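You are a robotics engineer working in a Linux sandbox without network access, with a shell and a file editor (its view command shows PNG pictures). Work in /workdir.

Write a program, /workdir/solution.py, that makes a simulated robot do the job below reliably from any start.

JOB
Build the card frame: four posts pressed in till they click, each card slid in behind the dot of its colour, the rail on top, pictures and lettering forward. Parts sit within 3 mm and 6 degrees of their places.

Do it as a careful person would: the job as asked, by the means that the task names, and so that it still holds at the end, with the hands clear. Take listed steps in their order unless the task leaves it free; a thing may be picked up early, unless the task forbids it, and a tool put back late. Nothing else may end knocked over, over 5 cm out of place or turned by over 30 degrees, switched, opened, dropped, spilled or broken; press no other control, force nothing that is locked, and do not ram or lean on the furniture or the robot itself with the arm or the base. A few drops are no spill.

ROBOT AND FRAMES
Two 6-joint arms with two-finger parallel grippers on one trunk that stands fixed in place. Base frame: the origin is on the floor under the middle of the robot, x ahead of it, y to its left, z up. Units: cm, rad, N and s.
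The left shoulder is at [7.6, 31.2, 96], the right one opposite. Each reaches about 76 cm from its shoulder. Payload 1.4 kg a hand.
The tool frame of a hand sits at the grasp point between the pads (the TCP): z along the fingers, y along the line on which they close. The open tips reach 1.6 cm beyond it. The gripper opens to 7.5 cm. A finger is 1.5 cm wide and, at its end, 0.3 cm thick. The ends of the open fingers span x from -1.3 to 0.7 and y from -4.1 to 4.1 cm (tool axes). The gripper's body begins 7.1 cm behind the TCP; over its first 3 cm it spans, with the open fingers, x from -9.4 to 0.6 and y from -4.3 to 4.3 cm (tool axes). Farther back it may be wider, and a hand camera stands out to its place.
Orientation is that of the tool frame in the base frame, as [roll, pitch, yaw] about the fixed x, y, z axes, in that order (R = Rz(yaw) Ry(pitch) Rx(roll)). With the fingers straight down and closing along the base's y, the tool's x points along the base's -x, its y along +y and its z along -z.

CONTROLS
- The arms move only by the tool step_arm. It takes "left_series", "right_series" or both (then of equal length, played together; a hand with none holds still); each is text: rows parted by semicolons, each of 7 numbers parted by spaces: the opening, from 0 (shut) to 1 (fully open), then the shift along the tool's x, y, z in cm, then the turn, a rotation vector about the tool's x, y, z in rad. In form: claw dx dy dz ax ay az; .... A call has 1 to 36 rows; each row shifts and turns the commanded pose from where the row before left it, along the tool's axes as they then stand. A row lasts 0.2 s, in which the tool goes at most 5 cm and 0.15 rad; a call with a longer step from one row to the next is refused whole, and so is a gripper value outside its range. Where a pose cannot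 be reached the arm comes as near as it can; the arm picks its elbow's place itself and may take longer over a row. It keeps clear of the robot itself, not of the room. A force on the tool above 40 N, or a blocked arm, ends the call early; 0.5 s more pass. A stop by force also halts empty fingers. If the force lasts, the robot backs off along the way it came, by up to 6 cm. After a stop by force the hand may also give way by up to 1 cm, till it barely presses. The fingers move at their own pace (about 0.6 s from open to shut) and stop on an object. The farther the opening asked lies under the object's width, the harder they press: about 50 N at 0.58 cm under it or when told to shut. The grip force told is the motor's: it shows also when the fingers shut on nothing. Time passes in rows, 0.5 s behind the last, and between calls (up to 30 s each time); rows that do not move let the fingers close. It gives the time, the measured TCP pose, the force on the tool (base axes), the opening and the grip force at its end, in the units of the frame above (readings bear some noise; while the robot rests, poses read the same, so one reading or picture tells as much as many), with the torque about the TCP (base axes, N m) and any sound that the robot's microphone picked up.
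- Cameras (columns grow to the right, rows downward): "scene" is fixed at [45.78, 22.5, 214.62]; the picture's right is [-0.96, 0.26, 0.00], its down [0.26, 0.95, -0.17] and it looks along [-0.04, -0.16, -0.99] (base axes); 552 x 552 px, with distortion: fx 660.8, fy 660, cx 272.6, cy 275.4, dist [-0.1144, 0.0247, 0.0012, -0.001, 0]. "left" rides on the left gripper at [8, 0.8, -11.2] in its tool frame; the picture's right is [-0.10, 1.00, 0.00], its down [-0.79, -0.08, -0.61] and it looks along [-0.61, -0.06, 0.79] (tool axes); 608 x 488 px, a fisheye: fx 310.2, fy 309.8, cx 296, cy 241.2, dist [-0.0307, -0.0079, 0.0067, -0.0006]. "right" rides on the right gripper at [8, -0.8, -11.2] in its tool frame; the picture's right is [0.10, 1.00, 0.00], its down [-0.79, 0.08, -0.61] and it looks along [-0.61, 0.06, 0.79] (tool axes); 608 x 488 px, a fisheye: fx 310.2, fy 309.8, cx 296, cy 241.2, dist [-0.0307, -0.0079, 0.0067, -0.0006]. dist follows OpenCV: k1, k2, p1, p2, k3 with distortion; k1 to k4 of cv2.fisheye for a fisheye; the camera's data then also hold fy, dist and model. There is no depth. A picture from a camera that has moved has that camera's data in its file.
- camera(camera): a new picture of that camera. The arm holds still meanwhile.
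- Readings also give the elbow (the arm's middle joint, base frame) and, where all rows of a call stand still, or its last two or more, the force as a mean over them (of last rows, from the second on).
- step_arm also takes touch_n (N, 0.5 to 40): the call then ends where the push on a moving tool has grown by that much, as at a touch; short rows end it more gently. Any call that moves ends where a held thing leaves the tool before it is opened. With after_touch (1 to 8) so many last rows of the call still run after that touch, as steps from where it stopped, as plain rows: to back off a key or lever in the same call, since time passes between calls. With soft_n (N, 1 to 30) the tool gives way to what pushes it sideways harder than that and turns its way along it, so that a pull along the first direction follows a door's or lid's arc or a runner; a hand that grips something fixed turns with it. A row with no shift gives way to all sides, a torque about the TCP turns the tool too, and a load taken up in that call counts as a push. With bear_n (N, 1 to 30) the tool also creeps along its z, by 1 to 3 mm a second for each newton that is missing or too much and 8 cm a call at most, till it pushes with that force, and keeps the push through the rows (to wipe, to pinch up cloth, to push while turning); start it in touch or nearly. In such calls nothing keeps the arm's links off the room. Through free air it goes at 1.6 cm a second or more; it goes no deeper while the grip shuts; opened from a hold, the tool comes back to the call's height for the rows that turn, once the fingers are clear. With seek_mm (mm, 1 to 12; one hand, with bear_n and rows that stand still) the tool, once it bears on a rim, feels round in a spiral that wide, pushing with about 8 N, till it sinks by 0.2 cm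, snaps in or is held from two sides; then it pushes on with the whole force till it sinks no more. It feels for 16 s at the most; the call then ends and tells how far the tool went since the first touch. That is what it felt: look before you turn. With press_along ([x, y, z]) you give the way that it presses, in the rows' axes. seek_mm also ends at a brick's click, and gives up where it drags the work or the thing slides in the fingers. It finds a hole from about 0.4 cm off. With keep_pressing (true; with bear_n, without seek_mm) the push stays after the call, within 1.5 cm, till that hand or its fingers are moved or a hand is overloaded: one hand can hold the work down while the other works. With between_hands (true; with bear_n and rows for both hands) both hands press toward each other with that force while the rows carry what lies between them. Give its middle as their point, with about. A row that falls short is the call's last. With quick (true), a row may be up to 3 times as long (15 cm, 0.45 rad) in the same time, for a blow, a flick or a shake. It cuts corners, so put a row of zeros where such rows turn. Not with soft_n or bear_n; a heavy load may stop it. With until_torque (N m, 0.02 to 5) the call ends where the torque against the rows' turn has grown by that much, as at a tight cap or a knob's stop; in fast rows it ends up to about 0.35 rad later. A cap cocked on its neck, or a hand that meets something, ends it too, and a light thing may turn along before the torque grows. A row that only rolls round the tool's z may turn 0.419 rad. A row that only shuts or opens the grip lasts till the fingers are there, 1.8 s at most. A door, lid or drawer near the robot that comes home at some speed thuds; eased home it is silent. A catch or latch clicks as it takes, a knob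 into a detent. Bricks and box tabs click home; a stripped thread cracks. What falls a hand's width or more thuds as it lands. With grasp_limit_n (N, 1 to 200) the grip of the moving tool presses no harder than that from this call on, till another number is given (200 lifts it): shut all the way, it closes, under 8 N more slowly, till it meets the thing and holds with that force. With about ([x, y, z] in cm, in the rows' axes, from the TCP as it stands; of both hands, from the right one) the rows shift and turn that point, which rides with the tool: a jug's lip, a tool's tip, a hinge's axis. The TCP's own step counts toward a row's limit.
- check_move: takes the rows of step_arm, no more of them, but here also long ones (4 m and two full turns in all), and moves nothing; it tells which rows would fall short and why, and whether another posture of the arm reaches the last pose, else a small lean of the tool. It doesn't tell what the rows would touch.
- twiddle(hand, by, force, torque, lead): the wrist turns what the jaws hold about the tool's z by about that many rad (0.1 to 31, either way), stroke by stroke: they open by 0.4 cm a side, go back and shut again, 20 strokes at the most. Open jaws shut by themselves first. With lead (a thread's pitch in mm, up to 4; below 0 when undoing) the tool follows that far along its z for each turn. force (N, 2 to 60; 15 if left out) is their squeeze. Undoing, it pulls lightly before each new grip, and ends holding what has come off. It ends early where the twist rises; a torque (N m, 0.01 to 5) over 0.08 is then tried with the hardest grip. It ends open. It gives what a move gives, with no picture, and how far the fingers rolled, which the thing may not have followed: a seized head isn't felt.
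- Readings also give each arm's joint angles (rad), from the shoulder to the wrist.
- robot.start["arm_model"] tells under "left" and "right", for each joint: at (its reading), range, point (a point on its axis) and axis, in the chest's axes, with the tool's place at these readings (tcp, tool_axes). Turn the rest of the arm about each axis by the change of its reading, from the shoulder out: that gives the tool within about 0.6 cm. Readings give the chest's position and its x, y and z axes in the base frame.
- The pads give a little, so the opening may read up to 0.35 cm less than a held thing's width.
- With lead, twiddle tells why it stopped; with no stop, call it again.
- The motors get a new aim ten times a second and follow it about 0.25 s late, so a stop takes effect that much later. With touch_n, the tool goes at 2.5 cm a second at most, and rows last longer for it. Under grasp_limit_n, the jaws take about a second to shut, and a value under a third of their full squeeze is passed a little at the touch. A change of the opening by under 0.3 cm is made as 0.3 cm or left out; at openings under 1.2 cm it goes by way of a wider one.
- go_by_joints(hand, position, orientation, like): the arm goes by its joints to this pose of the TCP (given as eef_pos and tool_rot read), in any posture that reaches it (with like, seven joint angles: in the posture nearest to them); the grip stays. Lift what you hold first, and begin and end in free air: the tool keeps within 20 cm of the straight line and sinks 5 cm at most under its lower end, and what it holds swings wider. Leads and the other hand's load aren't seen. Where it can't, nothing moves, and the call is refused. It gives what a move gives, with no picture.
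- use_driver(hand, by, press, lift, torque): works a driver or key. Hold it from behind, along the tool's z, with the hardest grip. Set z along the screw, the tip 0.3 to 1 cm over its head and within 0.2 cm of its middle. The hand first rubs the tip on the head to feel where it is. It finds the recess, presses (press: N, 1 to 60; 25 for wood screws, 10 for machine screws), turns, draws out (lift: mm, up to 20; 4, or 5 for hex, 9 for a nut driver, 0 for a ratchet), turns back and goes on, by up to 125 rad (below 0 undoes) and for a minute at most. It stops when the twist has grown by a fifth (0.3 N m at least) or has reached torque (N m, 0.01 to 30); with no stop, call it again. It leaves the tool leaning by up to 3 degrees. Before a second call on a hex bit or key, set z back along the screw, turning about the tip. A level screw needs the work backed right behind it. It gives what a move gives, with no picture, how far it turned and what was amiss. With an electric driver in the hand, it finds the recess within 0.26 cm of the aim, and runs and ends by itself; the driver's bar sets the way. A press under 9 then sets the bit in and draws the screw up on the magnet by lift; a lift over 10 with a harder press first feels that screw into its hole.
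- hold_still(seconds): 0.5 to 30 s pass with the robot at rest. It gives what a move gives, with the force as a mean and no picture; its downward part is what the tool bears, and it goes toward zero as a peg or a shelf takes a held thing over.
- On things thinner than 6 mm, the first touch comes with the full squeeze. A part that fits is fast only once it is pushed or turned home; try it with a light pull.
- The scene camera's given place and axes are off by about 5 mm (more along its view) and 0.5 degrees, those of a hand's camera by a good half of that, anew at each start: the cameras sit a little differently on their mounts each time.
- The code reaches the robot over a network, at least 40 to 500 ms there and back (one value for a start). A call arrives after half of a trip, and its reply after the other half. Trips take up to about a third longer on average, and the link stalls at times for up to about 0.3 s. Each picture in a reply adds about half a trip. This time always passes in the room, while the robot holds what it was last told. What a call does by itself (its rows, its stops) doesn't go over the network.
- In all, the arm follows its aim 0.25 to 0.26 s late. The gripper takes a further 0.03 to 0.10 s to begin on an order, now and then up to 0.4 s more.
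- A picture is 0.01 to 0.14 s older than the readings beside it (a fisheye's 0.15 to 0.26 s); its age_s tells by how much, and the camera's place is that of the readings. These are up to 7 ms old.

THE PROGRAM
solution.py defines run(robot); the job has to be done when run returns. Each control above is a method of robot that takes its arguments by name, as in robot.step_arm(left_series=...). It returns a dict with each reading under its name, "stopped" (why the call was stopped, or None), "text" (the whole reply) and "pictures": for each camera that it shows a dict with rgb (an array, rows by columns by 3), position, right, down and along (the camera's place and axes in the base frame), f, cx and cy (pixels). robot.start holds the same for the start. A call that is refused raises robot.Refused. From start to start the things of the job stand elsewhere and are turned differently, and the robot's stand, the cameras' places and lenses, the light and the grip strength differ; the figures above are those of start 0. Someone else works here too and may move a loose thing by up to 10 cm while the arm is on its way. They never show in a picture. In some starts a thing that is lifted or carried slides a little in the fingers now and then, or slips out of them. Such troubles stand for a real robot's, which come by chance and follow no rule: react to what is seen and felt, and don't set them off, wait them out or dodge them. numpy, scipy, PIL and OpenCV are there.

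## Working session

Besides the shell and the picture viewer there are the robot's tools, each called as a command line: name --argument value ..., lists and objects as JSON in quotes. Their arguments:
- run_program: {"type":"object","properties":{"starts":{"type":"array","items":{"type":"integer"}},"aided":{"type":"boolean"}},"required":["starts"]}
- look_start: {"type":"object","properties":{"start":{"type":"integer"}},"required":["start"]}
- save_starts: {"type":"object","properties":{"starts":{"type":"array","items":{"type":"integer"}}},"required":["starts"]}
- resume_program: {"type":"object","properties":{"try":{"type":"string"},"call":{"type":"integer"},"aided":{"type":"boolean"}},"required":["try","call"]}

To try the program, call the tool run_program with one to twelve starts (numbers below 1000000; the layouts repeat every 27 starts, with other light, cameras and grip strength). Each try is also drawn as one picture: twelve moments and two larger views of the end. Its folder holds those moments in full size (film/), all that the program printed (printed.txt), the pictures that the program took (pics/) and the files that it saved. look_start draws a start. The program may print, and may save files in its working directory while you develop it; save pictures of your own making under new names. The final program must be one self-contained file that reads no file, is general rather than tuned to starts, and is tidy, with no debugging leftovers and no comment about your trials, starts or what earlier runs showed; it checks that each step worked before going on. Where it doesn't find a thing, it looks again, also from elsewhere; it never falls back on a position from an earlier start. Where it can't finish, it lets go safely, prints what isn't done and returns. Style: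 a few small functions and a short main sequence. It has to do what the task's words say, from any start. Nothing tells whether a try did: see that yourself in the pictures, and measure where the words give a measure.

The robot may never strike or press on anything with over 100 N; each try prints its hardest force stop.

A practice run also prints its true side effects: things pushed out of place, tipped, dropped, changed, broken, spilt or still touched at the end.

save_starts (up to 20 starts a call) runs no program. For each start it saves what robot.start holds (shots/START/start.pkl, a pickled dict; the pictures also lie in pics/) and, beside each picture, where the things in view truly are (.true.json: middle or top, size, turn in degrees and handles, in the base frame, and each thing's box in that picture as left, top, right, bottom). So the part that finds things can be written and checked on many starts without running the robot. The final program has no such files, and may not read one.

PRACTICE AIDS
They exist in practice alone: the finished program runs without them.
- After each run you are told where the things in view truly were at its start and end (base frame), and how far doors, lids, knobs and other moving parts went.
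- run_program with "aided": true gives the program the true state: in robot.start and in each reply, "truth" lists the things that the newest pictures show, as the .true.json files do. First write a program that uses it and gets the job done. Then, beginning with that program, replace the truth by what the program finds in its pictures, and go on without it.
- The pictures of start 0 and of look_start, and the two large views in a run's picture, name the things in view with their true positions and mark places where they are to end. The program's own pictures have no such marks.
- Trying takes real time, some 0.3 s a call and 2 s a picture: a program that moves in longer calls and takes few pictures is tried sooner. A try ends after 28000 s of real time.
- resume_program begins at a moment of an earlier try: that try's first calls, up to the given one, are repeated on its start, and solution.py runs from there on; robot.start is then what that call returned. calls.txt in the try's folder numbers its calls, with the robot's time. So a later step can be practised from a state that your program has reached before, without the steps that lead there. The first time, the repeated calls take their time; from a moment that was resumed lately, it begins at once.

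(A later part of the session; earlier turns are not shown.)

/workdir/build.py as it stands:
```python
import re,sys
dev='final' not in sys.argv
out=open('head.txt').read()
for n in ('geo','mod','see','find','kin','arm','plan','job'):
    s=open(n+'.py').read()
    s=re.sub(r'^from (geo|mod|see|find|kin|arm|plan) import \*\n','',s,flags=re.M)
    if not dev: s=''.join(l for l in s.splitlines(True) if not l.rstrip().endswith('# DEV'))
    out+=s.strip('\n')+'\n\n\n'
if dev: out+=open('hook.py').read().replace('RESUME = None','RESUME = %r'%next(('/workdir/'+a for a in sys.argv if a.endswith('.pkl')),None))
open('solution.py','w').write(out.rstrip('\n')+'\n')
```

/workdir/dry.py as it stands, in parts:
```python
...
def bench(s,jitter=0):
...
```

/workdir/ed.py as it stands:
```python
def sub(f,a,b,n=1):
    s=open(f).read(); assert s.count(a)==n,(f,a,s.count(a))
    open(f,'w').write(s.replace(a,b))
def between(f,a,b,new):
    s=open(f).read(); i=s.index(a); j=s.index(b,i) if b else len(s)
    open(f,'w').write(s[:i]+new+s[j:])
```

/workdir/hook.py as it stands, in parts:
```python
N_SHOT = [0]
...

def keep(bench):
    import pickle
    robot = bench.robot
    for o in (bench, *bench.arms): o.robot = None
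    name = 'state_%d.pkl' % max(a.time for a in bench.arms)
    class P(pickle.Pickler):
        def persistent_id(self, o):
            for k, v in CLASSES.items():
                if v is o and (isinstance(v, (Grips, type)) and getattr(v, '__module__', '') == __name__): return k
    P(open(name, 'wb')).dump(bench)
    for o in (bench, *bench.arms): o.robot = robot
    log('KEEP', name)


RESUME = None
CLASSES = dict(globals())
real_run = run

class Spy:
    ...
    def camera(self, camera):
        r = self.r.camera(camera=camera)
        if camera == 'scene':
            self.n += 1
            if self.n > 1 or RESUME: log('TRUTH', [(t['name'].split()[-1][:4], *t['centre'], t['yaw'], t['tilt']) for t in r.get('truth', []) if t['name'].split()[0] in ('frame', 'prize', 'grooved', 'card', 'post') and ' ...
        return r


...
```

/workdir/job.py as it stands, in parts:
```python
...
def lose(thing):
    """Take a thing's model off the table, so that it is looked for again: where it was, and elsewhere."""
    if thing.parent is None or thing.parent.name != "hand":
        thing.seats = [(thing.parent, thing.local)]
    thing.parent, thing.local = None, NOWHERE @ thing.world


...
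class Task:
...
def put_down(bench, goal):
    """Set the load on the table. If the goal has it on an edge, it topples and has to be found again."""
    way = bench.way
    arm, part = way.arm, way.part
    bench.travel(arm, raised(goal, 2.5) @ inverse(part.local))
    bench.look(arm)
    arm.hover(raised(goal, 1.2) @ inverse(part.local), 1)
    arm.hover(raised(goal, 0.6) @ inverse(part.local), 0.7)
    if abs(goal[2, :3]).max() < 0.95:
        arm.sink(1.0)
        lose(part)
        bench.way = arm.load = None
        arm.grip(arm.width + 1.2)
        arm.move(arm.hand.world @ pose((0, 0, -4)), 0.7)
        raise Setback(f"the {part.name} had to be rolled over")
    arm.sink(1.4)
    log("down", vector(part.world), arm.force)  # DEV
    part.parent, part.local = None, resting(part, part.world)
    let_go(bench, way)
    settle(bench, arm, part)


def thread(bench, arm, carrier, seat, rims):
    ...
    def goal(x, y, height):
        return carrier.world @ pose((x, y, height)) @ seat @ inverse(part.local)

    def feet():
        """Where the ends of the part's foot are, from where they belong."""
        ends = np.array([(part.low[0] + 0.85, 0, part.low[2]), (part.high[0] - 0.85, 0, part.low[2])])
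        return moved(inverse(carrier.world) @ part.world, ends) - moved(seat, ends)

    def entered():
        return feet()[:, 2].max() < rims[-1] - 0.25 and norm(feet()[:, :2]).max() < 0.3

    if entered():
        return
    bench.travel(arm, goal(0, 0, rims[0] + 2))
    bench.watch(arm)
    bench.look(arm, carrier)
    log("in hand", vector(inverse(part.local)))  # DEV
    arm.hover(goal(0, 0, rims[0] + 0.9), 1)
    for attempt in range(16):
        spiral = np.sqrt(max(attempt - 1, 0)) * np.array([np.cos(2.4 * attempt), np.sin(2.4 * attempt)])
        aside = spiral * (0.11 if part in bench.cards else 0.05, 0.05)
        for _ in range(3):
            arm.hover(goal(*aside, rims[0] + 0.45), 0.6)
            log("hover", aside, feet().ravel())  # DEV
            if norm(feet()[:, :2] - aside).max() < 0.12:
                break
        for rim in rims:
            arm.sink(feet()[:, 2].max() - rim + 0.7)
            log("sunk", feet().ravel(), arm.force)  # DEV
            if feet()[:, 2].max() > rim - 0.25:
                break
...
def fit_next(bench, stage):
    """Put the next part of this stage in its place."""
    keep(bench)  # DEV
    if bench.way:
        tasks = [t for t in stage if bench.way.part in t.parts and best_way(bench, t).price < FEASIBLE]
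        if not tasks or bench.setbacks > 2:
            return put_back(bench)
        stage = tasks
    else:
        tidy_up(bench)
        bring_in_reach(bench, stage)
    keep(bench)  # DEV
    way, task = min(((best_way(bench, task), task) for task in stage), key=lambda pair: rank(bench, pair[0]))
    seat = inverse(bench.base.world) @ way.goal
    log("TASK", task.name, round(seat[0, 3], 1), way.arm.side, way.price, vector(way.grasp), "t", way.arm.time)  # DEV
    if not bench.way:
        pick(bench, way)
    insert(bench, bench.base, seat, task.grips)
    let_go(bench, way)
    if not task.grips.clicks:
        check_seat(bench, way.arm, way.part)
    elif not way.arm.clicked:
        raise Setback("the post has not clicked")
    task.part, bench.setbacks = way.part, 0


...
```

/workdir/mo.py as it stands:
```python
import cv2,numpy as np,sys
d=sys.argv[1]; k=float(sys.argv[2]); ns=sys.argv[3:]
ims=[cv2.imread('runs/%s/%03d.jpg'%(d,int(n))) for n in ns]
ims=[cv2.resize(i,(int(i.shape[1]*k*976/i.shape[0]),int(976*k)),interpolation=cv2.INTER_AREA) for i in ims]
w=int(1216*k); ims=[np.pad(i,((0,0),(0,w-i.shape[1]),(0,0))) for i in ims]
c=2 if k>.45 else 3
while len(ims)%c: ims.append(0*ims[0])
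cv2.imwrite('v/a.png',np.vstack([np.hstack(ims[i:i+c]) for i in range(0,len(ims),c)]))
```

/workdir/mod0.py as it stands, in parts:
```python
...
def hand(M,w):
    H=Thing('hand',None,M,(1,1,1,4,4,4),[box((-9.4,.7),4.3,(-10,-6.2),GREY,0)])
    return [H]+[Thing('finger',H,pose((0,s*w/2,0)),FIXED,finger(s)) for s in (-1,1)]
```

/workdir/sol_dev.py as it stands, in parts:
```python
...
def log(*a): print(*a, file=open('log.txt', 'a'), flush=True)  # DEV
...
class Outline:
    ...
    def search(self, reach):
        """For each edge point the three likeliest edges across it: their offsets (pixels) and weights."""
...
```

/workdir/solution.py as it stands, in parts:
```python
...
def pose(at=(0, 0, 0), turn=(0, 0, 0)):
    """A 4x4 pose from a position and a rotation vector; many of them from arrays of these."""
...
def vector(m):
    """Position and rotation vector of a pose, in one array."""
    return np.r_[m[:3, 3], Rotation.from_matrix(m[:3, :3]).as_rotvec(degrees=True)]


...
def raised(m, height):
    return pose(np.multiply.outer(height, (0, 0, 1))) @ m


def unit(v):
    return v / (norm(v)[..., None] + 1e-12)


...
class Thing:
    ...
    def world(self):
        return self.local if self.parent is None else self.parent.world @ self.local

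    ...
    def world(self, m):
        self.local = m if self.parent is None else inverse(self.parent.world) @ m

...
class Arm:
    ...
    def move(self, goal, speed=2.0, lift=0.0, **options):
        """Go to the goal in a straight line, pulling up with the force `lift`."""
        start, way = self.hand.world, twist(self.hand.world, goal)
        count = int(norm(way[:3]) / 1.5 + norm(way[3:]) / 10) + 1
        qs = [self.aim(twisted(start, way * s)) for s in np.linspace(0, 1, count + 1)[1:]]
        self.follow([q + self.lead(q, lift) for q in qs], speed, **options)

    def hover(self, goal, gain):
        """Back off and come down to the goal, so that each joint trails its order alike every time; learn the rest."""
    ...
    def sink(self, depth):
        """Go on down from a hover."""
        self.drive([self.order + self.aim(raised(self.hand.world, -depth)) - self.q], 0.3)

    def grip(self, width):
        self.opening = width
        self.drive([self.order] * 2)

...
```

```bash
cd /workdir && for s in 12 0 20 21; do echo == $s; awk '/^TASK/{p=($3=="green")} p&&/^(TASK|in hand|hover|sunk|seen|SETB)/' runs/033_start$s/log.txt | awk '/^hover/{h=$0;next} /^sunk/{s=$0;next} /^seen/{print substr(h,1,62) " | " substr(s,5,42) " | " substr($0,5,90);next} {print}' | sed 's/  */ /g'; done
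```

```text
== 12
TASK the green card -8.4 right 4.547524791460371 [ -0.3 0. 8.2 0. 165. 0. ] t 551.5
in hand [ -0.09 0.02 7.88 -0.23 164.48 -0.29]
hover [0. 0.] [ 0.08 -0.04 12.03 0.08 -0.04 12.02] | [ 0.16 0.01 10.31 0.16 0.02 10.31] [1. | [ 0.09 -0.01 10.36 0.09 -0.02 10.38] [ -0.05 0.03 7.85 -0.24 164.59 -0.3 ]
hover [-0. 0.] [-0.04 0.07 12.05 -0.04 0.07 12.06] | [ 0.08 0.01 10.38 0.08 0.02 10.39] [ 2 | [ 0.09 0.01 10.36 0.09 0.02 10.38] [ -0.05 0.03 7.86 -0.35 164.58 -0.3 ]
hover [ 0.01 -0.05] [ 0.08 -0.1 12.16 0.08 -0.09 12.16] | [ 0.03 -0.01 10.36 0.03 -0. 10.36] [ 1 | [ 0.12 0.03 10.38 0.12 0.04 10.42] [ -0.04 0.04 7.82 -0.4 164.89 -0.38]
hover [0.09 0.06] [ 0.09 0.03 12.03 0.09 0.03 12.02] | [ 0.17 0.03 10.41 0.17 0.04 10.42] [ 0 | [ 0.08 0.01 10.38 0.08 0.02 10.37] [ -0.05 0.03 7.86 -0.32 164.63 -0.31]
hover [-0.19 -0.02] [-0.13 -0.04 12.09 -0.13 -0.05 12.09] | [-0.01 -0.04 10.38 -0.01 -0.03 10.39] [1. | [ 0.01 -0.05 10.37 0.01 -0.05 10.39] [ -0.05 0.03 7.85 -0.37 164.76 -0.3 ]
hover [ 0.19 -0.05] [ 0.2 -0.01 12.18 0.2 0.01 12.2 ] | [ 0.34 -0.1 11.57 0.34 -0.08 11.6 ] [ 1 | [ 0.4 -0.08 11.56 0.4 -0.05 11.65] [ -0.05 0.03 7.78 -0.33 165.38 -0.38]
hover [-0.06 0.11] [-0.04 0.07 12.01 -0.04 0.11 11.98] | [ 0.09 -0.06 10.45 0.09 -0.02 10.44] [2. | [ 0.07 -0.08 10.48 0.07 -0.05 10.45] [ -0.03 0.04 7.8 -0.41 165.13 -0.45]
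hover [-0.12 -0.11] [-0.08 -0.11 12.13 -0.08 -0.14 12.14] | [-0.04 -0.11 10.42 -0.04 -0.13 10.42] [1. | [ 0. -0.09 10.41 0. -0.11 10.4 ] [ -0.04 0.04 7.84 -0.43 164.98 -0.4 ]
hover [0.27 0.05] [ 0.31 0.1 11.88 0.31 0.1 11.87] | [ 0.32 0.06 11.61 0.32 0.08 11.6 ] [2. | [ 0.35 0.05 11.6 0.35 0.08 11.64] [ -0.05 0.03 7.8 -0.21 165.42 -0.38]
hover [-0.29 0.05] [-0.34 0.01 11.86 -0.34 0.01 11.88] | [-0.29 0.1 10.7 -0.29 0.12 10.73] [ 1 | [-0.31 0.06 10.45 -0.31 0.06 10.48] [ -0.03 0.03 8.08 -0.26 165.59 -0.2 ]
hover [ 0.14 -0.14] [ 0.17 -0.17 12.15 0.17 -0.17 12.16] | [ 0.07 -0.01 10.43 0.07 0. 10.41] [ 1 | [ 0.09 0.01 10.41 0.09 0.02 10.4 ] [ -0.04 0.03 8.09 -0.21 165.64 -0.2 ]
hover [0.1 0.15] [ 0.15 0.15 12.07 0.15 0.15 12.05] | [ 0.08 0.28 10.43 0.08 0.29 10.4 ] [2. | [ 0.07 0.28 10.45 0.07 0.3 10.4 ] [ -0.05 0.03 8.1 -0.27 165.47 -0.22]
hover [-0.32 -0.08] [-0.35 -0.02 12.12 -0.35 -0.03 12.12] | [-0.33 -0.03 10.46 -0.33 -0.03 10.46] [3. | [-0.32 -0.01 10.44 -0.32 -0.02 10.46] [ -0.04 0.03 8.08 -0.27 165.55 -0.21]
hover [ 0.37 -0.04] [ 0.36 0.04 12.15 0.36 0.03 12.16] | [ 0.37 0.05 11.57 0.37 0.04 11.58] [2. | [ 0.43 0.03 11.58 0.43 0.02 11.62] [ -0.06 0.02 8.08 -0.23 165.83 -0.26]
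hover [-0.23 0.15] [-0.24 0.12 12.18 -0.24 0.09 12.18] | [-0.22 0.09 10.44 -0.22 0.08 10.45] [2. | [-0.27 0.11 10.44 -0.27 0.09 10.4 ] [ -0.03 0.03 8.09 -0.29 165.4 -0.25]
hover [-0.05 -0.19] [-0.01 -0.23 12.17 -0.01 -0.24 12.19] | [ 0.05 -0.29 10.44 0.05 -0.3 10.46] [2. | [ 0.03 -0.27 10.45 0.03 -0.3 10.46] [ -0.03 0.03 8.09 -0.39 165.37 -0.16]
SETBACK the card does not go in
TASK the green card -8.4 right 1.4980389278646966 [ -0.3 0. 8.2 0. 165. 0. ] t 725.0
in hand [ -0.03 0.03 8.09 -0.29 165.32 -0.16]
hover [0. 0.] [-0.1 0.06 11.9 -0.1 0.03 11.89] | [ 0.01 0.13 10.86 0.01 0.11 10.88] [-0 | [ 0.13 0.08 10.21 0.13 0.07 10.41] [ -0. 0.03 8.61 -0.27 167.05 -0.18]
hover [-0. 0.] [ 0.05 -0. 12.22 0.05 0.01 12.23] | [ 0.1 -0.04 10.43 0.1 -0.02 10.48] [1. | [ 0.13 0.01 10.41 0.13 0.05 10.45] [ 0.01 0.02 8.59 -0.17 167.12 -0.2 ]
hover [ 0.01 -0.05] [ 0.07 -0. 12.17 0.07 -0.01 12.2 ] | [-0.03 -0. 10.43 -0.03 -0.02 10.48] [2. | [ 0.07 0.08 10.41 0.07 0.07 10.44] [ 0. 0.03 8.6 -0.23 167.03 -0.25]
hover [0.09 0.06] [ 0.05 0.07 12.14 0.05 0.07 12.15] | [-0.03 0.17 10.9 -0.03 0.17 10.94] [ 1 | [ 0.11 0.06 10.13 0.11 0.06 10.38] [ 0.07 0.02 9.39 -0.14 168.99 -0.16]
hover [-0.19 -0.02] [-0.13 -0.04 12.09 -0.13 -0.03 12.08] | [-0.09 -0.01 9.73 -0.09 0.01 9.72] [4. | [0. 0.01 9.64 0. 0.02 9.64] [ 0.05 0.01 9.4 -0.1 169.11 -0.13]
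== 0
TASK the green card -8.4 right 0.72084461841125 [ -0.3 0. 8.2 0. 165. 0. ] t 270.7
in hand [ -0.11 0.01 7.86 -0.09 164.87 -0.14]
hover [0. 0.] [-0.04 -0.01 11.99 -0.04 -0.02 11.98] | [-0.05 -0.01 10.56 -0.05 -0.02 10.57] [ 1 | [ 0.1 -0.11 10.25 0.1 -0.13 10.37] [ -0.03 0.02 8.22 -0.34 165.94 -0.12]
hover [-0. 0.] [-0. -0.02 11.95 -0. -0.05 11.94] | [ 0.09 0.04 10.42 0.09 0.05 10.44] [2. | [ 0.14 0.06 10.31 0.14 0.06 10.39] [ -0. 0.02 8.25 -0.33 166.51 -0.06]
hover [ 0.01 -0.05] [ 0.06 0.04 12.09 0.06 0.04 12.11] | [ 0.02 0.1 10.6 0.02 0.11 10.67] [1. | [ 0.15 0.06 10.21 0.15 0.08 10.38] [ 0.02 0.02 8.58 -0.25 167.51 0.06]
hover [0.09 0.06] [ 0.13 0.02 12.1 0.13 0.04 12.1 ] | [ 0.11 0.09 10.38 0.11 0.12 10.42] [2. | [ 0.1 0.07 10.38 0.1 0.09 10.41] [ 0.02 0.02 8.57 -0.22 167.46 0.11]
hover [-0.19 -0.02] [-0.23 -0.06 12.04 -0.23 -0.08 12.04] | [-0.28 -0.08 10.41 -0.28 -0.09 10.44] [3. | [-0.23 -0.03 10.39 -0.23 -0.05 10.41] [ 0.02 0.01 8.58 -0.24 167.51 0.14]
hover [ 0.19 -0.05] [ 0.14 -0.13 12. 0.14 -0.11 12.03] | [ 0.19 -0.05 10.29 0.19 -0.01 10.36] [ 0 | [ 0.11 -0.09 10.34 0.11 -0.06 10.39] [ 0.03 0.02 8.57 -0.3 167.37 0.09]
hover [-0.06 0.11] [-0.13 0.12 12.1 -0.13 0.13 12.09] | [-0. 0.05 9.72 -0. 0.06 9.71] [2. | [0.04 0.01 9.64 0.04 0.04 9.66] [ 0.01 0.01 8.58 -0.22 167.53 0.12]
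== 20
TASK the green card -8.4 right 2.3725209719041733 [ -0.3 0. 8.2 0. 165. 0. ] t 325.6
in hand [ -0.09 0.01 8.13 -0.12 164.95 -0.18]
hover [0. 0.] [ 0.01 0.04 11.86 0.01 0.04 11.85] | [ 0.13 -0.01 10.54 0.13 0.02 10.55] [ 1 | [ 0.14 -0. 10.28 0.14 0.01 10.37] [ -0.03 0.02 8.4 -0.14 165.77 -0.09]
hover [-0. 0.] [ 0.05 0.01 12. 0.05 0.04 12.02] | [ 0.1 -0.05 10.39 0.1 -0.02 10.4 ] [2. | [ 0.08 -0.05 10.36 0.08 -0.03 10.38] [ -0.03 0.02 8.41 -0.19 165.75 -0.03]
hover [ 0.01 -0.05] [-0.05 -0.06 12.05 -0.05 -0.06 12.04] | [ 0.04 -0.07 10.39 0.04 -0.06 10.37] [ 2 | [ 0.07 -0.06 10.38 0.07 -0.06 10.38] [ -0.03 0.02 8.41 -0.25 165.87 -0.04]
hover [0.09 0.06] [ 0.04 0.07 12.15 0.04 0.06 12.14] | [ 0.13 0.14 10.38 0.13 0.15 10.37] [1. | [ 0.14 0.14 10.4 0.14 0.15 10.39] [ -0.03 0.02 8.41 -0.17 166. -0.08]
hover [-0.19 -0.02] [-0.35 -0.05 12.06 -0.35 -0.04 12.05] | [-0.28 -0.04 10.44 -0.28 -0.02 10.43] [1. | [-0.29 -0.05 10.42 -0.29 -0.03 10.39] [ -0.02 0.02 8.41 -0.17 165.86 -0.08]
hover [ 0.19 -0.05] [ 0.15 -0.08 12.03 0.15 -0.09 12.04] | [ 0.1 -0.06 10.33 0.1 -0.08 10.34] [ 1 | [ 0.12 -0.02 10.37 0.12 -0.04 10.38] [ -0.03 0.02 8.41 -0.2 165.88 -0.03]
hover [-0.06 0.11] [-0.05 0.03 12.11 -0.05 0.05 12.1 ] | [-0.05 0.04 9.87 -0.05 0.05 9.86] [-0 | [-0.03 -0. 9.81 -0.03 0.01 9.8 ] [ -0.05 0.02 8.42 -0.23 165.94 -0.02]
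== 21
TASK the green card -8.4 right 1.6030332151859366 [ 0.3 -0. 8.2 -177.27 0. 31.26] t 308.9
in hand [ 0.3 -0.01 7.95 -177.28 0.17 31.13]
hover [0. 0.] [-0.15 -0. 12.06 -0.15 -0.02 12.05] | [-0.19 -0.05 10.39 -0.19 -0.06 10.32] [3. | [-0.15 -0.06 10.38 -0.15 -0.08 10.33] [ 0.27 -0.02 7.96 -177.19 0.01 31.28]
hover [-0. 0.] [-0.03 -0.05 12.01 -0.03 -0.04 12.03] | [-0.11 0. 10.4 -0.11 0.01 10.37] [ 2 | [-0.15 -0.03 10.37 -0.15 -0.02 10.33] [ 0.28 -0.02 7.96 -177.18 0.02 31.23]
hover [ 0.01 -0.05] [-0.07 -0.08 12.15 -0.07 -0.08 12.14] | [-0.09 -0.02 10.36 -0.09 -0.02 10.32] [2. | [-0.08 -0.03 10.36 -0.08 -0.03 10.32] [ 0.28 -0.02 7.96 -177.15 0.17 31.17]
hover [0.09 0.06] [ 0.19 0.01 12.01 0.19 0.02 12.02] | [ 0.14 0.06 10.43 0.14 0.07 10.39] [2. | [ 0.18 0.08 10.45 0.18 0.08 10.42] [ 0.27 -0.03 7.95 -177.16 -0.08 31.24]
hover [-0.19 -0.02] [-0.2 -0.08 11.9 -0.2 -0.1 11.9 ] | [-0.4 0.12 11.61 -0.4 0.11 11.57] [2. | [-0.41 0.14 11.59 -0.41 0.13 11.55] [ 0.28 -0.03 7.95 -177.12 -0.11 31.22]
hover [ 0.19 -0.05] [ 0.11 -0.06 12.25 0.11 -0.03 12.26] | [-0.02 0.03 9.83 -0.02 0.06 9.8 ] [2. | [-0.05 -0.04 9.82 -0.05 0.01 9.8 ] [ 0.27 -0.02 7.96 -177.16 -0.08 31.31]
```

```bash
cd /workdir && cat > t45.py <<'E'
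import glob,re,numpy as np,pickle,sys
np.set_printoptions(precision=2,suppress=True,linewidth=200)
def nums(s): return [float(x) for x in re.findall(r'-?\d+\.\d*',s)]
rows=[]
for d in sorted(sum([glob.glob('runs/%s_start*'%r) for r in sys.argv[1:]],[])):
    flip=-1 if int(d.split('start')[1])%27 in (0,12,16,20,25) else 1
    card=False
    for l in open(d+'/log.txt'):
        if l.startswith('TASK'): card=' card ' in l; n=0; side=re.search('left|right',l).group(0); name=l.split()[2]+l.split()[4]
        if l.startswith(('RELAY','ASIDE','DRAG')): card=False
        if not card: continue
        if l.startswith('hover'): h=nums(l)
        if l.startswith('sunk'): s=nums(l)
        if l.startswith('seen'):
            v=nums(l); n+=1
            rows.append((d[5:],name,side,n,-flip*h[0],-flip*h[2],-flip*s[0],-flip*v[0],flip*h[3],flip*v[1],max(v[2],v[5])))
R=np.array([r[3:] for r in rows]); ok=R[:,7]<10.15
print(len(R), ok.sum())
first=R[:,0]==1
print('first: n',first.sum(),'ok',ok[first].sum())
for side in ('right','left'):
    k=np.array([r[2]==side for r in rows])
    if not k.any(): continue
    print(side,'hover-aim',(R[k,2]-R[k,1]).mean().round(3),(R[k,2]-R[k,1]).std().round(3),'sunk-hover',(R[k,3]-R[k,2]).mean().round(3),(R[k,3]-R[k,2]).std().round(3),'seen-sunk',(R[k,4]-R[k,3]).mean().round(3),(R[k,4]-R[k,3]).std().round(3))
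for col,nm in ((1,'aim'),(2,'hover'),(4,'seen')):
  print(nm)
  for a in np.arange(-0.3,0.3,0.04):
    k=(R[:,col]>=a)&(R[:,col]<a+0.04)
    print('  %.2f'%(a+.02),k.sum(),ok[k].sum(),end=';')
  print()
import itertools
for key,g in itertools.groupby(rows,key=lambda r:r[:3]):
    g=list(g)
    if len(g)>1: print(*key,' '.join('%.2f>%.2f>%.2f%s'%(r[4],r[5],r[7],'*' if r[10]<10.15 else '') for r in g))
E
python3 t45.py 030 033
```

```text
124 57
first: n 58 ok 36
right hover-aim -0.002 0.057 sunk-hover 0.045 0.072 seen-sunk -0.034 0.076
left hover-aim 0.07 0.0 sunk-hover 0.07 0.0 seen-sunk -0.02 0.0
aim
  -0.28 1 0;  -0.24 1 0;  -0.20 7 4;  -0.16 0 0;  -0.12 1 0;  -0.08 3 1;  -0.04 4 2;  -0.00 92 50;  0.04 0 0;  0.08 5 0;  0.12 1 0;  0.16 1 0;  0.20 5 0;  0.24 0 0;  0.28 1 0;
hover
  -0.28 0 0;  -0.24 2 0;  -0.20 1 0;  -0.16 1 1;  -0.12 7 5;  -0.08 10 5;  -0.04 27 16;  -0.00 22 14;  0.04 24 11;  0.08 14 4;  0.12 2 1;  0.16 5 0;  0.20 4 0;  0.24 0 0;  0.28 0 0;
seen
  -0.28 2 0;  -0.24 2 0;  -0.20 2 1;  -0.16 9 4;  -0.12 9 8;  -0.08 13 13;  -0.04 12 10;  -0.00 14 11;  0.04 10 7;  0.08 16 2;  0.12 14 1;  0.16 15 0;  0.20 0 0;  0.24 0 0;  0.28 0 0;
030_start13 green-8.4 right -0.00>-0.06>-0.13 0.00>0.00>0.02*
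030_start15 blue8.4 right -0.00>0.08>0.07 0.00>-0.06>-0.07*
030_start16 red-0.0 right 0.00>0.08>0.17 -0.00>-0.00>0.01*
030_start19 blue8.4 right -0.00>-0.06>-0.23 0.00>-0.05>0.01*
030_start19 red-0.0 right -0.00>0.05>0.15 0.00>-0.06>0.10 -0.01>0.08>0.14 -0.09>-0.09>-0.13*
030_start19 green-8.4 right -0.00>-0.07>-0.18 0.00>-0.07>0.09 -0.01>-0.08>0.00*
030_start22 blue8.4 right -0.00>0.00>-0.04 0.00>0.01>-0.10*
030_start22 green-8.4 right -0.00>-0.05>-0.02 0.00>-0.05>0.14 -0.01>-0.00>-0.02*
030_start24 blue8.4 right -0.00>-0.01>-0.15 0.00>-0.05>-0.08*
030_start24 green-8.4 right -0.00>-0.01>0.02 0.00>-0.02>0.15 -0.01>0.04>0.15 -0.09>-0.12>0.14 0.19>0.20>0.15 -0.19>-0.18>-0.03*
033_start0 green-8.4 right 0.00>-0.04>0.10 -0.00>-0.00>0.14 0.01>0.06>0.15 0.09>0.13>0.10 -0.19>-0.23>-0.23 0.19>0.14>0.11 -0.06>-0.13>0.04*
033_start0 red0.0 right 0.00>0.08>0.13 -0.00>-0.03>-0.03*
033_start1 green-8.4 right -0.00>0.02>-0.19 0.00>-0.06>-0.12*
033_start12 green-8.4 right 0.00>0.08>0.09 -0.00>-0.04>0.09 0.01>0.08>0.12 0.09>0.09>0.08 -0.19>-0.13>0.01 0.19>0.20>0.40 -0.06>-0.04>0.07 -0.12>-0.08>0.00 0.27>0.31>0.35 -0.29>-0.34>-0.31 0.14>0.17>0.09 0.10>0.15>0.07 -0.32>-0.35>-0.32 0.37>0.36>0.43 -0.23>-0.24>-0.27 -0.05>-0.01>0.03 0.00>-0.10>0.13 -0.00>0.05>0.13 0.01>0.07>0.07 0.09>0.05>0.11 -0.19>-0.13>0.00*
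033_start12 blue8.4 right 0.00>0.20>0.04 -0.00>0.05>0.11 0.01>0.05>0.03*
033_start20 red0.0 right 0.00>0.05>0.10 -0.00>0.03>0.14 0.01>0.02>0.09 0.09>0.00>0.11 -0.19>-0.12>-0.01*
033_start20 green-8.4 right 0.00>0.01>0.14 -0.00>0.05>0.08 0.01>-0.05>0.07 0.09>0.04>0.14 -0.19>-0.35>-0.29 0.19>0.15>0.12 -0.06>-0.05>-0.03*
033_start21 green-8.4 right -0.00>0.15>0.15 0.00>0.03>0.15 -0.01>0.07>0.08 -0.09>-0.19>-0.18 0.19>0.20>0.41 -0.19>-0.11>0.05*
033_start5 blue8.4 right -0.00>-0.09>-0.18 0.00>0.03>0.08 -0.01>-0.06>-0.14*
033_start6 blue8.4 right -0.00>-0.06>-0.18 0.00>-0.03>-0.06*
033_start8 red-0.0 right -0.00>-0.06>-0.04 0.00>-0.03>-0.04*
```

```bash
cd /workdir && cat > t46.py <<'E'
import numpy as np
rng=np.random.default_rng(0)
def sim(gain,scale,bias,start=1,N=6000):
    out=[]
    for _ in range(N):
        d=rng.normal(.01,.065); b=rng.normal(-.05,.04); w=np.clip(rng.normal(.095,.03),.035,1); drift=0
        for a in range(40):
            k=a%16
            if k==0: drift=0
            t=scale*np.sqrt(max(k-start,0))*np.cos(2.4*k)+bias
            x=t-drift+d+rng.normal(0,.055)
            if abs(x-b)<w: break
            drift+=gain*np.clip(x+rng.normal(0,.015)-t,-.2,.2)
        out.append(a+1)
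    o=np.array(out); return '%.2f first %.2f >4 %.3f >8 %.3f >16 %.4f'%(o.mean(),(o==1).mean(),(o>4).mean(),(o>8).mean(),(o>16).mean())
for g,s,b in [(0,.11,0),(0,.11,-.05),(.6,.11,0),(.6,.06,0),(.9,.06,0),(.6,.06,-.05),(.4,.06,-.05),(.6,.04,-.05),(.5,.05,-.04)]: print(g,s,b,sim(g,s,b))
E
python3 t46.py
```

```text
0 0.11 0 2.44 first 0.59 >4 0.193 >8 0.023 >16 0.0077
0 0.11 -0.05 1.97 first 0.67 >4 0.095 >8 0.015 >16 0.0048
0.6 0.11 0 2.11 first 0.58 >4 0.091 >8 0.016 >16 0.0060
0.6 0.06 0 1.92 first 0.58 >4 0.075 >8 0.009 >16 0.0015
0.9 0.06 0 1.87 first 0.58 >4 0.062 >8 0.009 >16 0.0013
0.6 0.06 -0.05 1.58 first 0.66 >4 0.025 >8 0.004 >16 0.0007
0.4 0.06 -0.05 1.62 first 0.66 >4 0.032 >8 0.005 >16 0.0010
0.6 0.04 -0.05 1.59 first 0.66 >4 0.027 >8 0.005 >16 0.0003
0.5 0.05 -0.04 1.62 first 0.64 >4 0.029 >8 0.004 >16 0.0008
```

```bash
cd /workdir && cat > t47.py <<'E'
import glob,re,numpy as np,pickle,sys
np.set_printoptions(precision=2,suppress=True,linewidth=200)
def nums(s): return [float(x) for x in re.findall(r'-?\d+\.\d*',s)]
rows=[]
for d in sorted(sum([glob.glob('runs/%s_start*'%r) for r in sys.argv[2:]],[])):
    flip=-1 if int(d.split('start')[1])%27 in (0,12,16,20,25) else 1
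    card=False
    for l in open(d+'/log.txt'):
        if l.startswith('TASK'): card=' %s '%sys.argv[1] in l; n=0; side=re.search('left|right',l).group(0); name=l.split()[2]+l.split()[3]
        if l.startswith(('RELAY','ASIDE','DRAG','STAND')): card=False
        if not card: continue
        if l.startswith('hover'): h=nums(l)
        if l.startswith('seen'):
            v=nums(l); n+=1
            rows.append((side=='left',n,-flip*h[2],flip*h[3],-flip*v[0],flip*v[1],max(v[2],v[5])))
R=np.array(rows); ok=R[:,6]<(0.85 if sys.argv[1]=='post' else .95)
for s in (1,0):
    k=R[:,0]==s
    print('left' if s else 'right',k.sum(),ok[k].sum(),'max n',R[k,1].max(),'in: y,x',R[k&ok][:,4:6].mean(0),R[k&ok][:,4:6].std(0))
    print(R[k&~ok][:,2:])
E
python3 t47.py post 030 033
```

```text
left 97 72 max n 4.0 in: y,x [-0.   -0.01] [0.03 0.03]
[[ 0.05 -0.1  -0.03 -0.05  0.93]
 [-0.19  0.03 -0.05  0.06  0.87]
 [ 0.06  0.1   0.1   0.08  0.93]
 [ 0.12  0.01  0.04  0.13  0.95]
 [-0.08 -0.02 -0.05 -0.05  0.86]
 [ 0.06 -0.09 -0.02  0.08  0.88]
 [-0.02  0.15 -0.27  0.05  1.05]
 [ 0.04 -0.06 -0.09 -0.26  1.1 ]
 [ 0.02  0.06 -0.23  0.    1.06]
 [-0.08 -0.01 -0.3  -0.08  1.03]
 [-0.03  0.08 -0.13 -0.3   1.12]
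 [ 0.06 -0.04 -0.21 -0.25  1.06]
 [-0.05 -0.06 -0.3  -0.04  1.04]
 [-0.08  0.02 -0.13  0.1   0.94]
 [-0.09  0.04 -0.26 -0.01  1.06]
 [ 0.03  0.02 -0.08 -0.08  0.9 ]
 [ 0.04  0.08 -0.3   0.16  1.03]
 [-0.02  0.08  0.07  0.07  0.87]
 [-0.11  0.02 -0.31 -0.01  1.06]
 [-0.09 -0.03 -0.1  -0.09  0.92]
 [-0.17  0.13 -0.11  0.14  1.01]
 [-0.01 -0.02 -0.29  0.01  1.05]
 [ 0.07  0.05 -0.08  0.14  1.06]
 [ 0.02 -0.04 -0.06  0.02  0.87]
 [ 0.01  0.06 -0.08  0.1   0.91]]
right 21 13 max n 2.0 in: y,x [-0.01  0.  ] [0.02 0.03]
[[-0.07 -0.05 -0.24  0.14  1.07]
 [-0.08 -0.   -0.26  0.16  1.07]
 [-0.08  0.03 -0.15  0.16  1.  ]
 [ 0.05  0.1   0.07  0.27  1.06]
 [-0.06  0.1  -0.17  0.16  1.03]
 [-0.05  0.04 -0.13  0.27  1.12]
 [-0.05  0.03 -0.16  0.16  1.  ]
 [-0.03 -0.03 -0.17  0.17  1.04]]
```

```bash
cd /workdir && cat > e2.py <<'E'
from ed import *
sub('job.py','''    arm.hover(goal(0, 0, rims[0] + 0.9), 1)
    for attempt in range(16):
        spiral = np.sqrt(max(attempt - 1, 0)) * np.array([np.cos(2.4 * attempt), np.sin(2.4 * attempt)])
        aside = spiral * (0.11 if part in bench.cards else 0.05, 0.05)
''','''    arm.hover(goal(0, 0, rims[0] + 0.9), 1)
    middle, drift = 0.04 * arm.outward * carrier.world[1, :2] * (part in bench.cards), np.zeros(2)
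    for attempt in range(16):
        target = middle + 0.055 * np.sqrt(max(attempt - 1, 0)) * np.array([np.cos(2.4 * attempt), np.sin(2.4 * attempt)])
        aside = target - drift
''')
sub('job.py','''        if entered():
            return
        arm.move(raised(arm.hand.world, rims[0] + 0.4''','''        if entered():
            return
        drift += 0.6 * np.clip(feet()[:, :2].mean(0) - target, -0.2, 0.2)
        arm.move(raised(arm.hand.world, rims[0] + 0.4''')
sub('job.py','''        arm.sink(1.0)
        lose(part)
        bench.way = arm.load = None
        arm.grip(arm.width + 1.2)
        arm.move(arm.hand.world @ pose((0, 0, -4)), 0.7)
''','''        peek(arm)  # DEV
        arm.sink(1.0)
        peek(arm)  # DEV
        lose(part)
        bench.way = arm.load = None
        arm.grip(arm.width + 1.2)
        peek(arm)  # DEV
        arm.move(arm.hand.world @ pose((0, 0, -4)), 0.7)
        peek(arm)  # DEV
''')
sub('hook.py','''def keep(bench):''','''def peek(arm):
    r = arm.robot.camera(camera=arm.side)
    N_SHOT[0] += 1
    cv2.imwrite('%03d.jpg' % N_SHOT[0], np.asarray(r['pictures'][arm.side]['rgb'])[:, :, 2::-1])
    log('PEEK', N_SHOT[0], arm.width, vector(arm.hand.world), arm.hand.world[2, :3], [(t['centre'], t['yaw'], t['tilt']) for t in r.get('truth', []) if 'rail' in t['name']])


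def keep(bench):''')
sub('job.py','''            keep(bench)  # DEV
            bench.setbacks += 1''','''            keep(bench)  # DEV
            if STOP and STOP in str(trouble): return  # DEV
            bench.setbacks += 1''')
sub('hook.py','RESUME = None\n','RESUME = None\nSTOP = None\n')
E
python3 e2.py; python3 build.py runs/033_start12/state_116.pkl; sed -i 's/^STOP = None/STOP = "rolled"/' solution.py
```

```text
(no output)
```

resume_program --try "033_start12" --call 66 --aided true

```text
start 12: the program ran to its end; ended at 160 s after 27 calls; force stops 0; side effects: none; picture: runs/034_start12/film.png
truly, at the start (base frame, cm): frame base middle [50.8, 0.5, 76.1], turned 96.0 degrees; prize card middle [53.5, -25.6, 81.1], turned -86.0 degrees; prize card middle [47.3, -23.5, 81.1], turned -86.0 degrees; prize card middle [41.5, -26.3, 81.1], turned -86.0 degrees; frame rail middle [39.1, -1.1, 75.8], turned -82.0 degrees; grooved post middle [40.5, 33.4, 82.4], turned -101.0 degrees; grooved post middle [50.3, 31.5, 82.4], turned -101.0 degrees; grooved post middle [39.4, 27.9, 82.4], turned -101.0 degrees; grooved post middle [49.2, 26.0, 82.4], turned -101.0 degrees; post holder middle [44.9, 29.7, 76.1], turned -101.0 degrees; card holder middle [47.4, -24.7, 76.3], turned -86.0 degrees; colored pencil middle [69.0, 11.4, 83.3], turned 0.0 degrees; cased trading card middle [66.0, 22.5, 75.3], turned -90.0 degrees; colored pencil middle [71.5, 7.1, 83.3], turned 0.0 degrees
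truly, at the end (base frame, cm): frame base middle [50.8, 0.5, 76.1], turned 96.0 degrees; prize card middle [53.5, -25.6, 81.1], turned -86.0 degrees; prize card middle [47.3, -23.5, 81.1], turned -86.0 degrees; prize card middle [41.5, -26.3, 81.1], turned -86.0 degrees; frame rail middle [49.5, 46.2, 75.8], turned 127.0 degrees; grooved post middle [40.5, 33.4, 82.4], turned -101.0 degrees; grooved post middle [50.3, 31.5, 82.4], turned -101.0 degrees; grooved post middle [39.4, 27.9, 82.4], turned -101.0 degrees; grooved post middle [50.4, 4.7, 82.5], turned -84.0 degrees; post holder middle [44.9, 29.7, 76.1], turned -101.0 degrees; sponge middle [66.5, 43.0, 76.5]; cased trading card middle [66.0, 31.0, 75.3], turned -91.0 degrees; transfer coaster middle [66.5, 58.0, 76.0], turned -3.0 degrees; transfer coaster middle [66.5, 58.0, 75.3], turned 3.0 degrees; cased trading card middle [66.0, 22.5, 75.3], turned -90.0 degrees; paint mixer run button middle [70.2, 69.5, 79.3], slid to -0.0 (shut 0.0, open 0.3)
truly, parts that move: tag printer clear button slides from 0 (shut) to 3 (open) mm: -0 at the start, -0 to -0 on the way, -0 at the end; battery tester test button slides from 0 (shut) to 3 (open) mm: -0 at the start, -0 to -0 on the way, -0 at the end; paint mixer run button slides from 0 (shut) to 3 (open) mm: -0 at the start, -0 to -0 on the way, -0 at the end; mixer cup turns from 0 (shut) to 360 (open) degrees: 0 at the start, 0 to 0 on the way, 0 at the end
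Setback: the rail had to be rolled over
```

```bash
cd /workdir && cut -c1-250 runs/034_start12/log.txt | grep "PEEK\|ASIDE"; python3 mo.py 034_start12 .55 $(grep PEEK runs/034_start12/log.txt | cut -d' ' -f2)
```

```text
ASIDE rail 462 [ 49.63  46.94  76.44  20.81  41.84 121.52] 30.2238330594532 20.436715245702423 left [   0.      1.5     0.85   -5.45  124.72 -124.72]
PEEK 7 1.61 [  49.13   46.54   78.38 -117.25   56.    -23.39] [-0.05 -0.79 -0.62] [([50.3, 46.8, 77.4], 127.0, 38)]
PEEK 8 1.61 [  49.16   46.54   77.53 -117.09   55.72  -23.57] [-0.05 -0.79 -0.61] [([50.3, 46.8, 76.5], 127.0, 38)]
PEEK 9 2.81 [  49.34   46.67   77.72 -116.77   55.32  -23.97] [-0.05 -0.79 -0.61] [([50.2, 46.7, 76.4], 127.0, 33)]
PEEK 10 2.81 [  47.55   44.5    80.96 -115.73   54.61  -25.35] [-0.03 -0.81 -0.59] [([49.5, 46.2, 75.8], 127.0, 0)]
```

View /workdir/v/a.png

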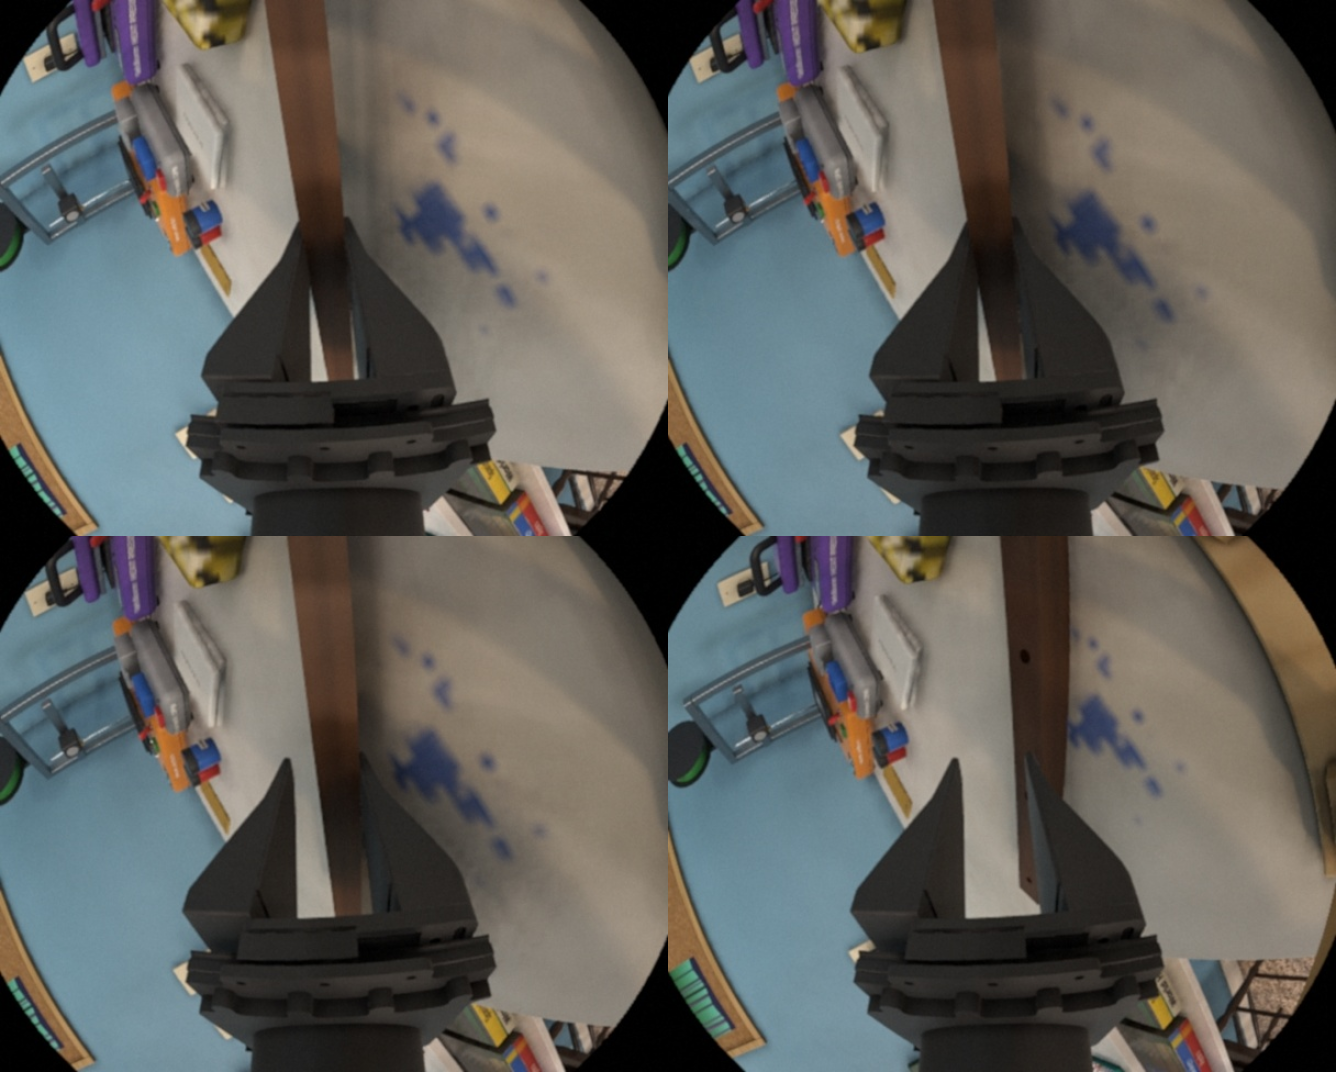

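```bash
cd /workdir && cat > e3.py <<'E'
from ed import *
sub('job.py','''        arm.move(arm.hand.world @ pose((0, 0, -4)), 0.7)
''','''        arm.move(pose((0, 0, 0.4) - 4 * unit(arm.hand.world[:3, 2] * (1, 1, 0))) @ arm.hand.world, 0.7)
''')
E
python3 e3.py; python3 build.py runs/033_start12/state_168.pkl; sed -i 's/^STOP = None/STOP = "rolled"/' solution.py; grep " 21[0-3]\.\| 168\." runs/033_start12/calls.txt
```

```text
90 168.3 s step_arm
91 168.4 s camera
117 212.1 s step_arm
118 212.2 s camera
119 213.3 s step_arm
120 213.4 s camera
```

resume_program --try "033_start12" --call 91 --aided true

```text
start 12: the program ran to its end; ended at 206 s after 28 calls; force stops 0; side effects: none; picture: runs/035_start12/film.png
truly, at the start (base frame, cm): frame base middle [50.8, 0.5, 76.1], turned 96.0 degrees; prize card middle [53.5, -25.6, 81.1], turned -86.0 degrees; prize card middle [47.3, -23.5, 81.1], turned -86.0 degrees; prize card middle [41.5, -26.3, 81.1], turned -86.0 degrees; frame rail middle [39.1, -1.1, 75.8], turned -82.0 degrees; grooved post middle [40.5, 33.4, 82.4], turned -101.0 degrees; grooved post middle [50.3, 31.5, 82.4], turned -101.0 degrees; grooved post middle [39.4, 27.9, 82.4], turned -101.0 degrees; grooved post middle [49.2, 26.0, 82.4], turned -101.0 degrees; post holder middle [44.9, 29.7, 76.1], turned -101.0 degrees; card holder middle [47.4, -24.7, 76.3], turned -86.0 degrees; colored pencil middle [69.0, 11.4, 83.3], turned 0.0 degrees; cased trading card middle [66.0, 22.5, 75.3], turned -90.0 degrees; colored pencil middle [71.5, 7.1, 83.3], turned 0.0 degrees
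truly, at the end (base frame, cm): frame base middle [50.8, 0.5, 76.1], turned 96.0 degrees; prize card middle [53.5, -25.6, 81.1], turned -86.0 degrees; prize card middle [47.3, -23.5, 81.1], turned -86.0 degrees; prize card middle [41.5, -26.3, 81.1], turned -86.0 degrees; frame rail middle [49.3, 49.0, 75.8], turned 127.0 degrees; grooved post middle [40.5, 33.4, 82.4], turned -101.0 degrees; grooved post middle [50.3, 31.5, 82.4], turned -101.0 degrees; grooved post middle [39.4, 27.9, 82.4], turned -101.0 degrees; grooved post middle [50.4, 4.7, 82.5], turned -84.0 degrees; post holder middle [44.9, 29.7, 76.1], turned -101.0 degrees; sponge middle [66.5, 43.0, 76.5]; transfer coaster middle [66.5, 58.0, 76.0], turned -3.0 degrees; transfer coaster middle [66.5, 58.0, 75.3], turned 3.0 degrees; cased trading card middle [66.0, 31.0, 75.3], turned -91.0 degrees; cased trading card middle [66.0, 22.5, 75.3], turned -90.0 degrees; paint mixer run button middle [70.2, 69.5, 79.3], slid to -0.0 (shut 0.0, open 0.3)
truly, parts that move: battery tester test button slides from 0 (shut) to 3 (open) mm: -0 at the start, -0 to -0 on the way, -0 at the end; paint mixer run button slides from 0 (shut) to 3 (open) mm: -0 at the start, -0 to -0 on the way, -0 at the end
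Setback: the rail had to be rolled over
```

```bash
cd /workdir && cut -c1-250 runs/035_start12/log.txt | grep "PEEK\|ASIDE"; python3 build.py runs/033_start12/state_212.pkl; sed -i 's/^STOP = None/STOP = "rolled"/' solution.py
```

```text
ASIDE rail 368 [ 49.75  49.64  76.44  20.9   41.75 121.24] 31.12008787897168 21.118861476223074 left [  0.     1.5    0.85  89.44 -11.77 -11.77]
PEEK 7 1.63 [ 49.56  49.14  78.77  67.99 117.17  51.18] [-0.16  0.79 -0.59] [([50.1, 49.5, 77.7], 127.0, 37)]
PEEK 8 1.63 [ 49.6   49.15  77.77  68.03 117.49  51.17] [-0.16  0.79 -0.59] [([50.2, 49.6, 76.7], 127.0, 37)]
PEEK 9 2.83 [ 49.64  49.26  77.77  67.96 117.17  51.6 ] [-0.16  0.79 -0.59] [([50.1, 49.5, 76.3], 128.0, 30)]
PEEK 10 2.83 [ 46.08  48.1   78.66  67.6  116.55  52.51] [-0.16  0.8  -0.58] [([49.3, 49.0, 75.8], 127.0, 0)]
```

resume_program --try "033_start12" --call 118 --aided true

```text
start 12: the program ran to its end; ended at 263 s after 35 calls; force stops 0; side effects: frame post is still touched; picture: runs/036_start12/film.png
truly, at the start (base frame, cm): frame base middle [50.8, 0.5, 76.1], turned 96.0 degrees; prize card middle [53.5, -25.6, 81.1], turned -86.0 degrees; prize card middle [47.3, -23.5, 81.1], turned -86.0 degrees; prize card middle [41.5, -26.3, 81.1], turned -86.0 degrees; frame rail middle [39.1, -1.1, 75.8], turned -82.0 degrees; grooved post middle [40.5, 33.4, 82.4], turned -101.0 degrees; grooved post middle [50.3, 31.5, 82.4], turned -101.0 degrees; grooved post middle [39.4, 27.9, 82.4], turned -101.0 degrees; grooved post middle [49.2, 26.0, 82.4], turned -101.0 degrees; post holder middle [44.9, 29.7, 76.1], turned -101.0 degrees; card holder middle [47.4, -24.7, 76.3], turned -86.0 degrees; colored pencil middle [69.0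, 11.4, 83.3], turned 0.0 degrees; cased trading card middle [66.0, 22.5, 75.3], turned -90.0 degrees; colored pencil middle [71.5, 7.1, 83.3], turned 0.0 degrees
truly, at the end (base frame, cm): frame base middle [50.8, 0.5, 76.1], turned 96.0 degrees; prize card middle [53.5, -25.6, 81.1], turned -86.0 degrees; prize card middle [47.3, -23.5, 81.1], turned -86.0 degrees; prize card middle [41.5, -26.3, 81.1], turned -86.0 degrees; frame rail middle [48.6, 46.5, 75.8], turned 126.0 degrees; grooved post middle [40.1, 33.2, 82.5], turned -101.0 degrees; grooved post middle [50.3, 31.5, 82.4], turned -101.0 degrees; grooved post middle [39.4, 27.9, 82.4], turned -101.0 degrees; grooved post middle [50.4, 4.7, 82.5], turned -84.0 degrees; post holder middle [44.9, 29.7, 76.1], turned -101.0 degrees; sponge middle [66.5, 43.0, 76.5]; cased trading card middle [66.0, 31.0, 75.3], turned -91.0 degrees; transfer coaster middle [66.5, 58.0, 76.0], turned -3.0 degrees; transfer coaster middle [66.5, 58.0, 75.3], turned 3.0 degrees; cased trading card middle [66.0, 22.5, 75.3], turned -90.0 degrees; paint mixer run button middle [70.2, 69.5, 79.3], slid to -0.0 (shut 0.0, open 0.3)
truly, parts that move: paint mixer run button slides from 0 (shut) to 3 (open) mm: -0 at the start, -0 to -0 on the way, -0 at the end; mixer cup turns from 0 (shut) to 360 (open) degrees: 0 at the start, 0 to 0 on the way, 0 at the end
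Setback: the rail had to be rolled over
```

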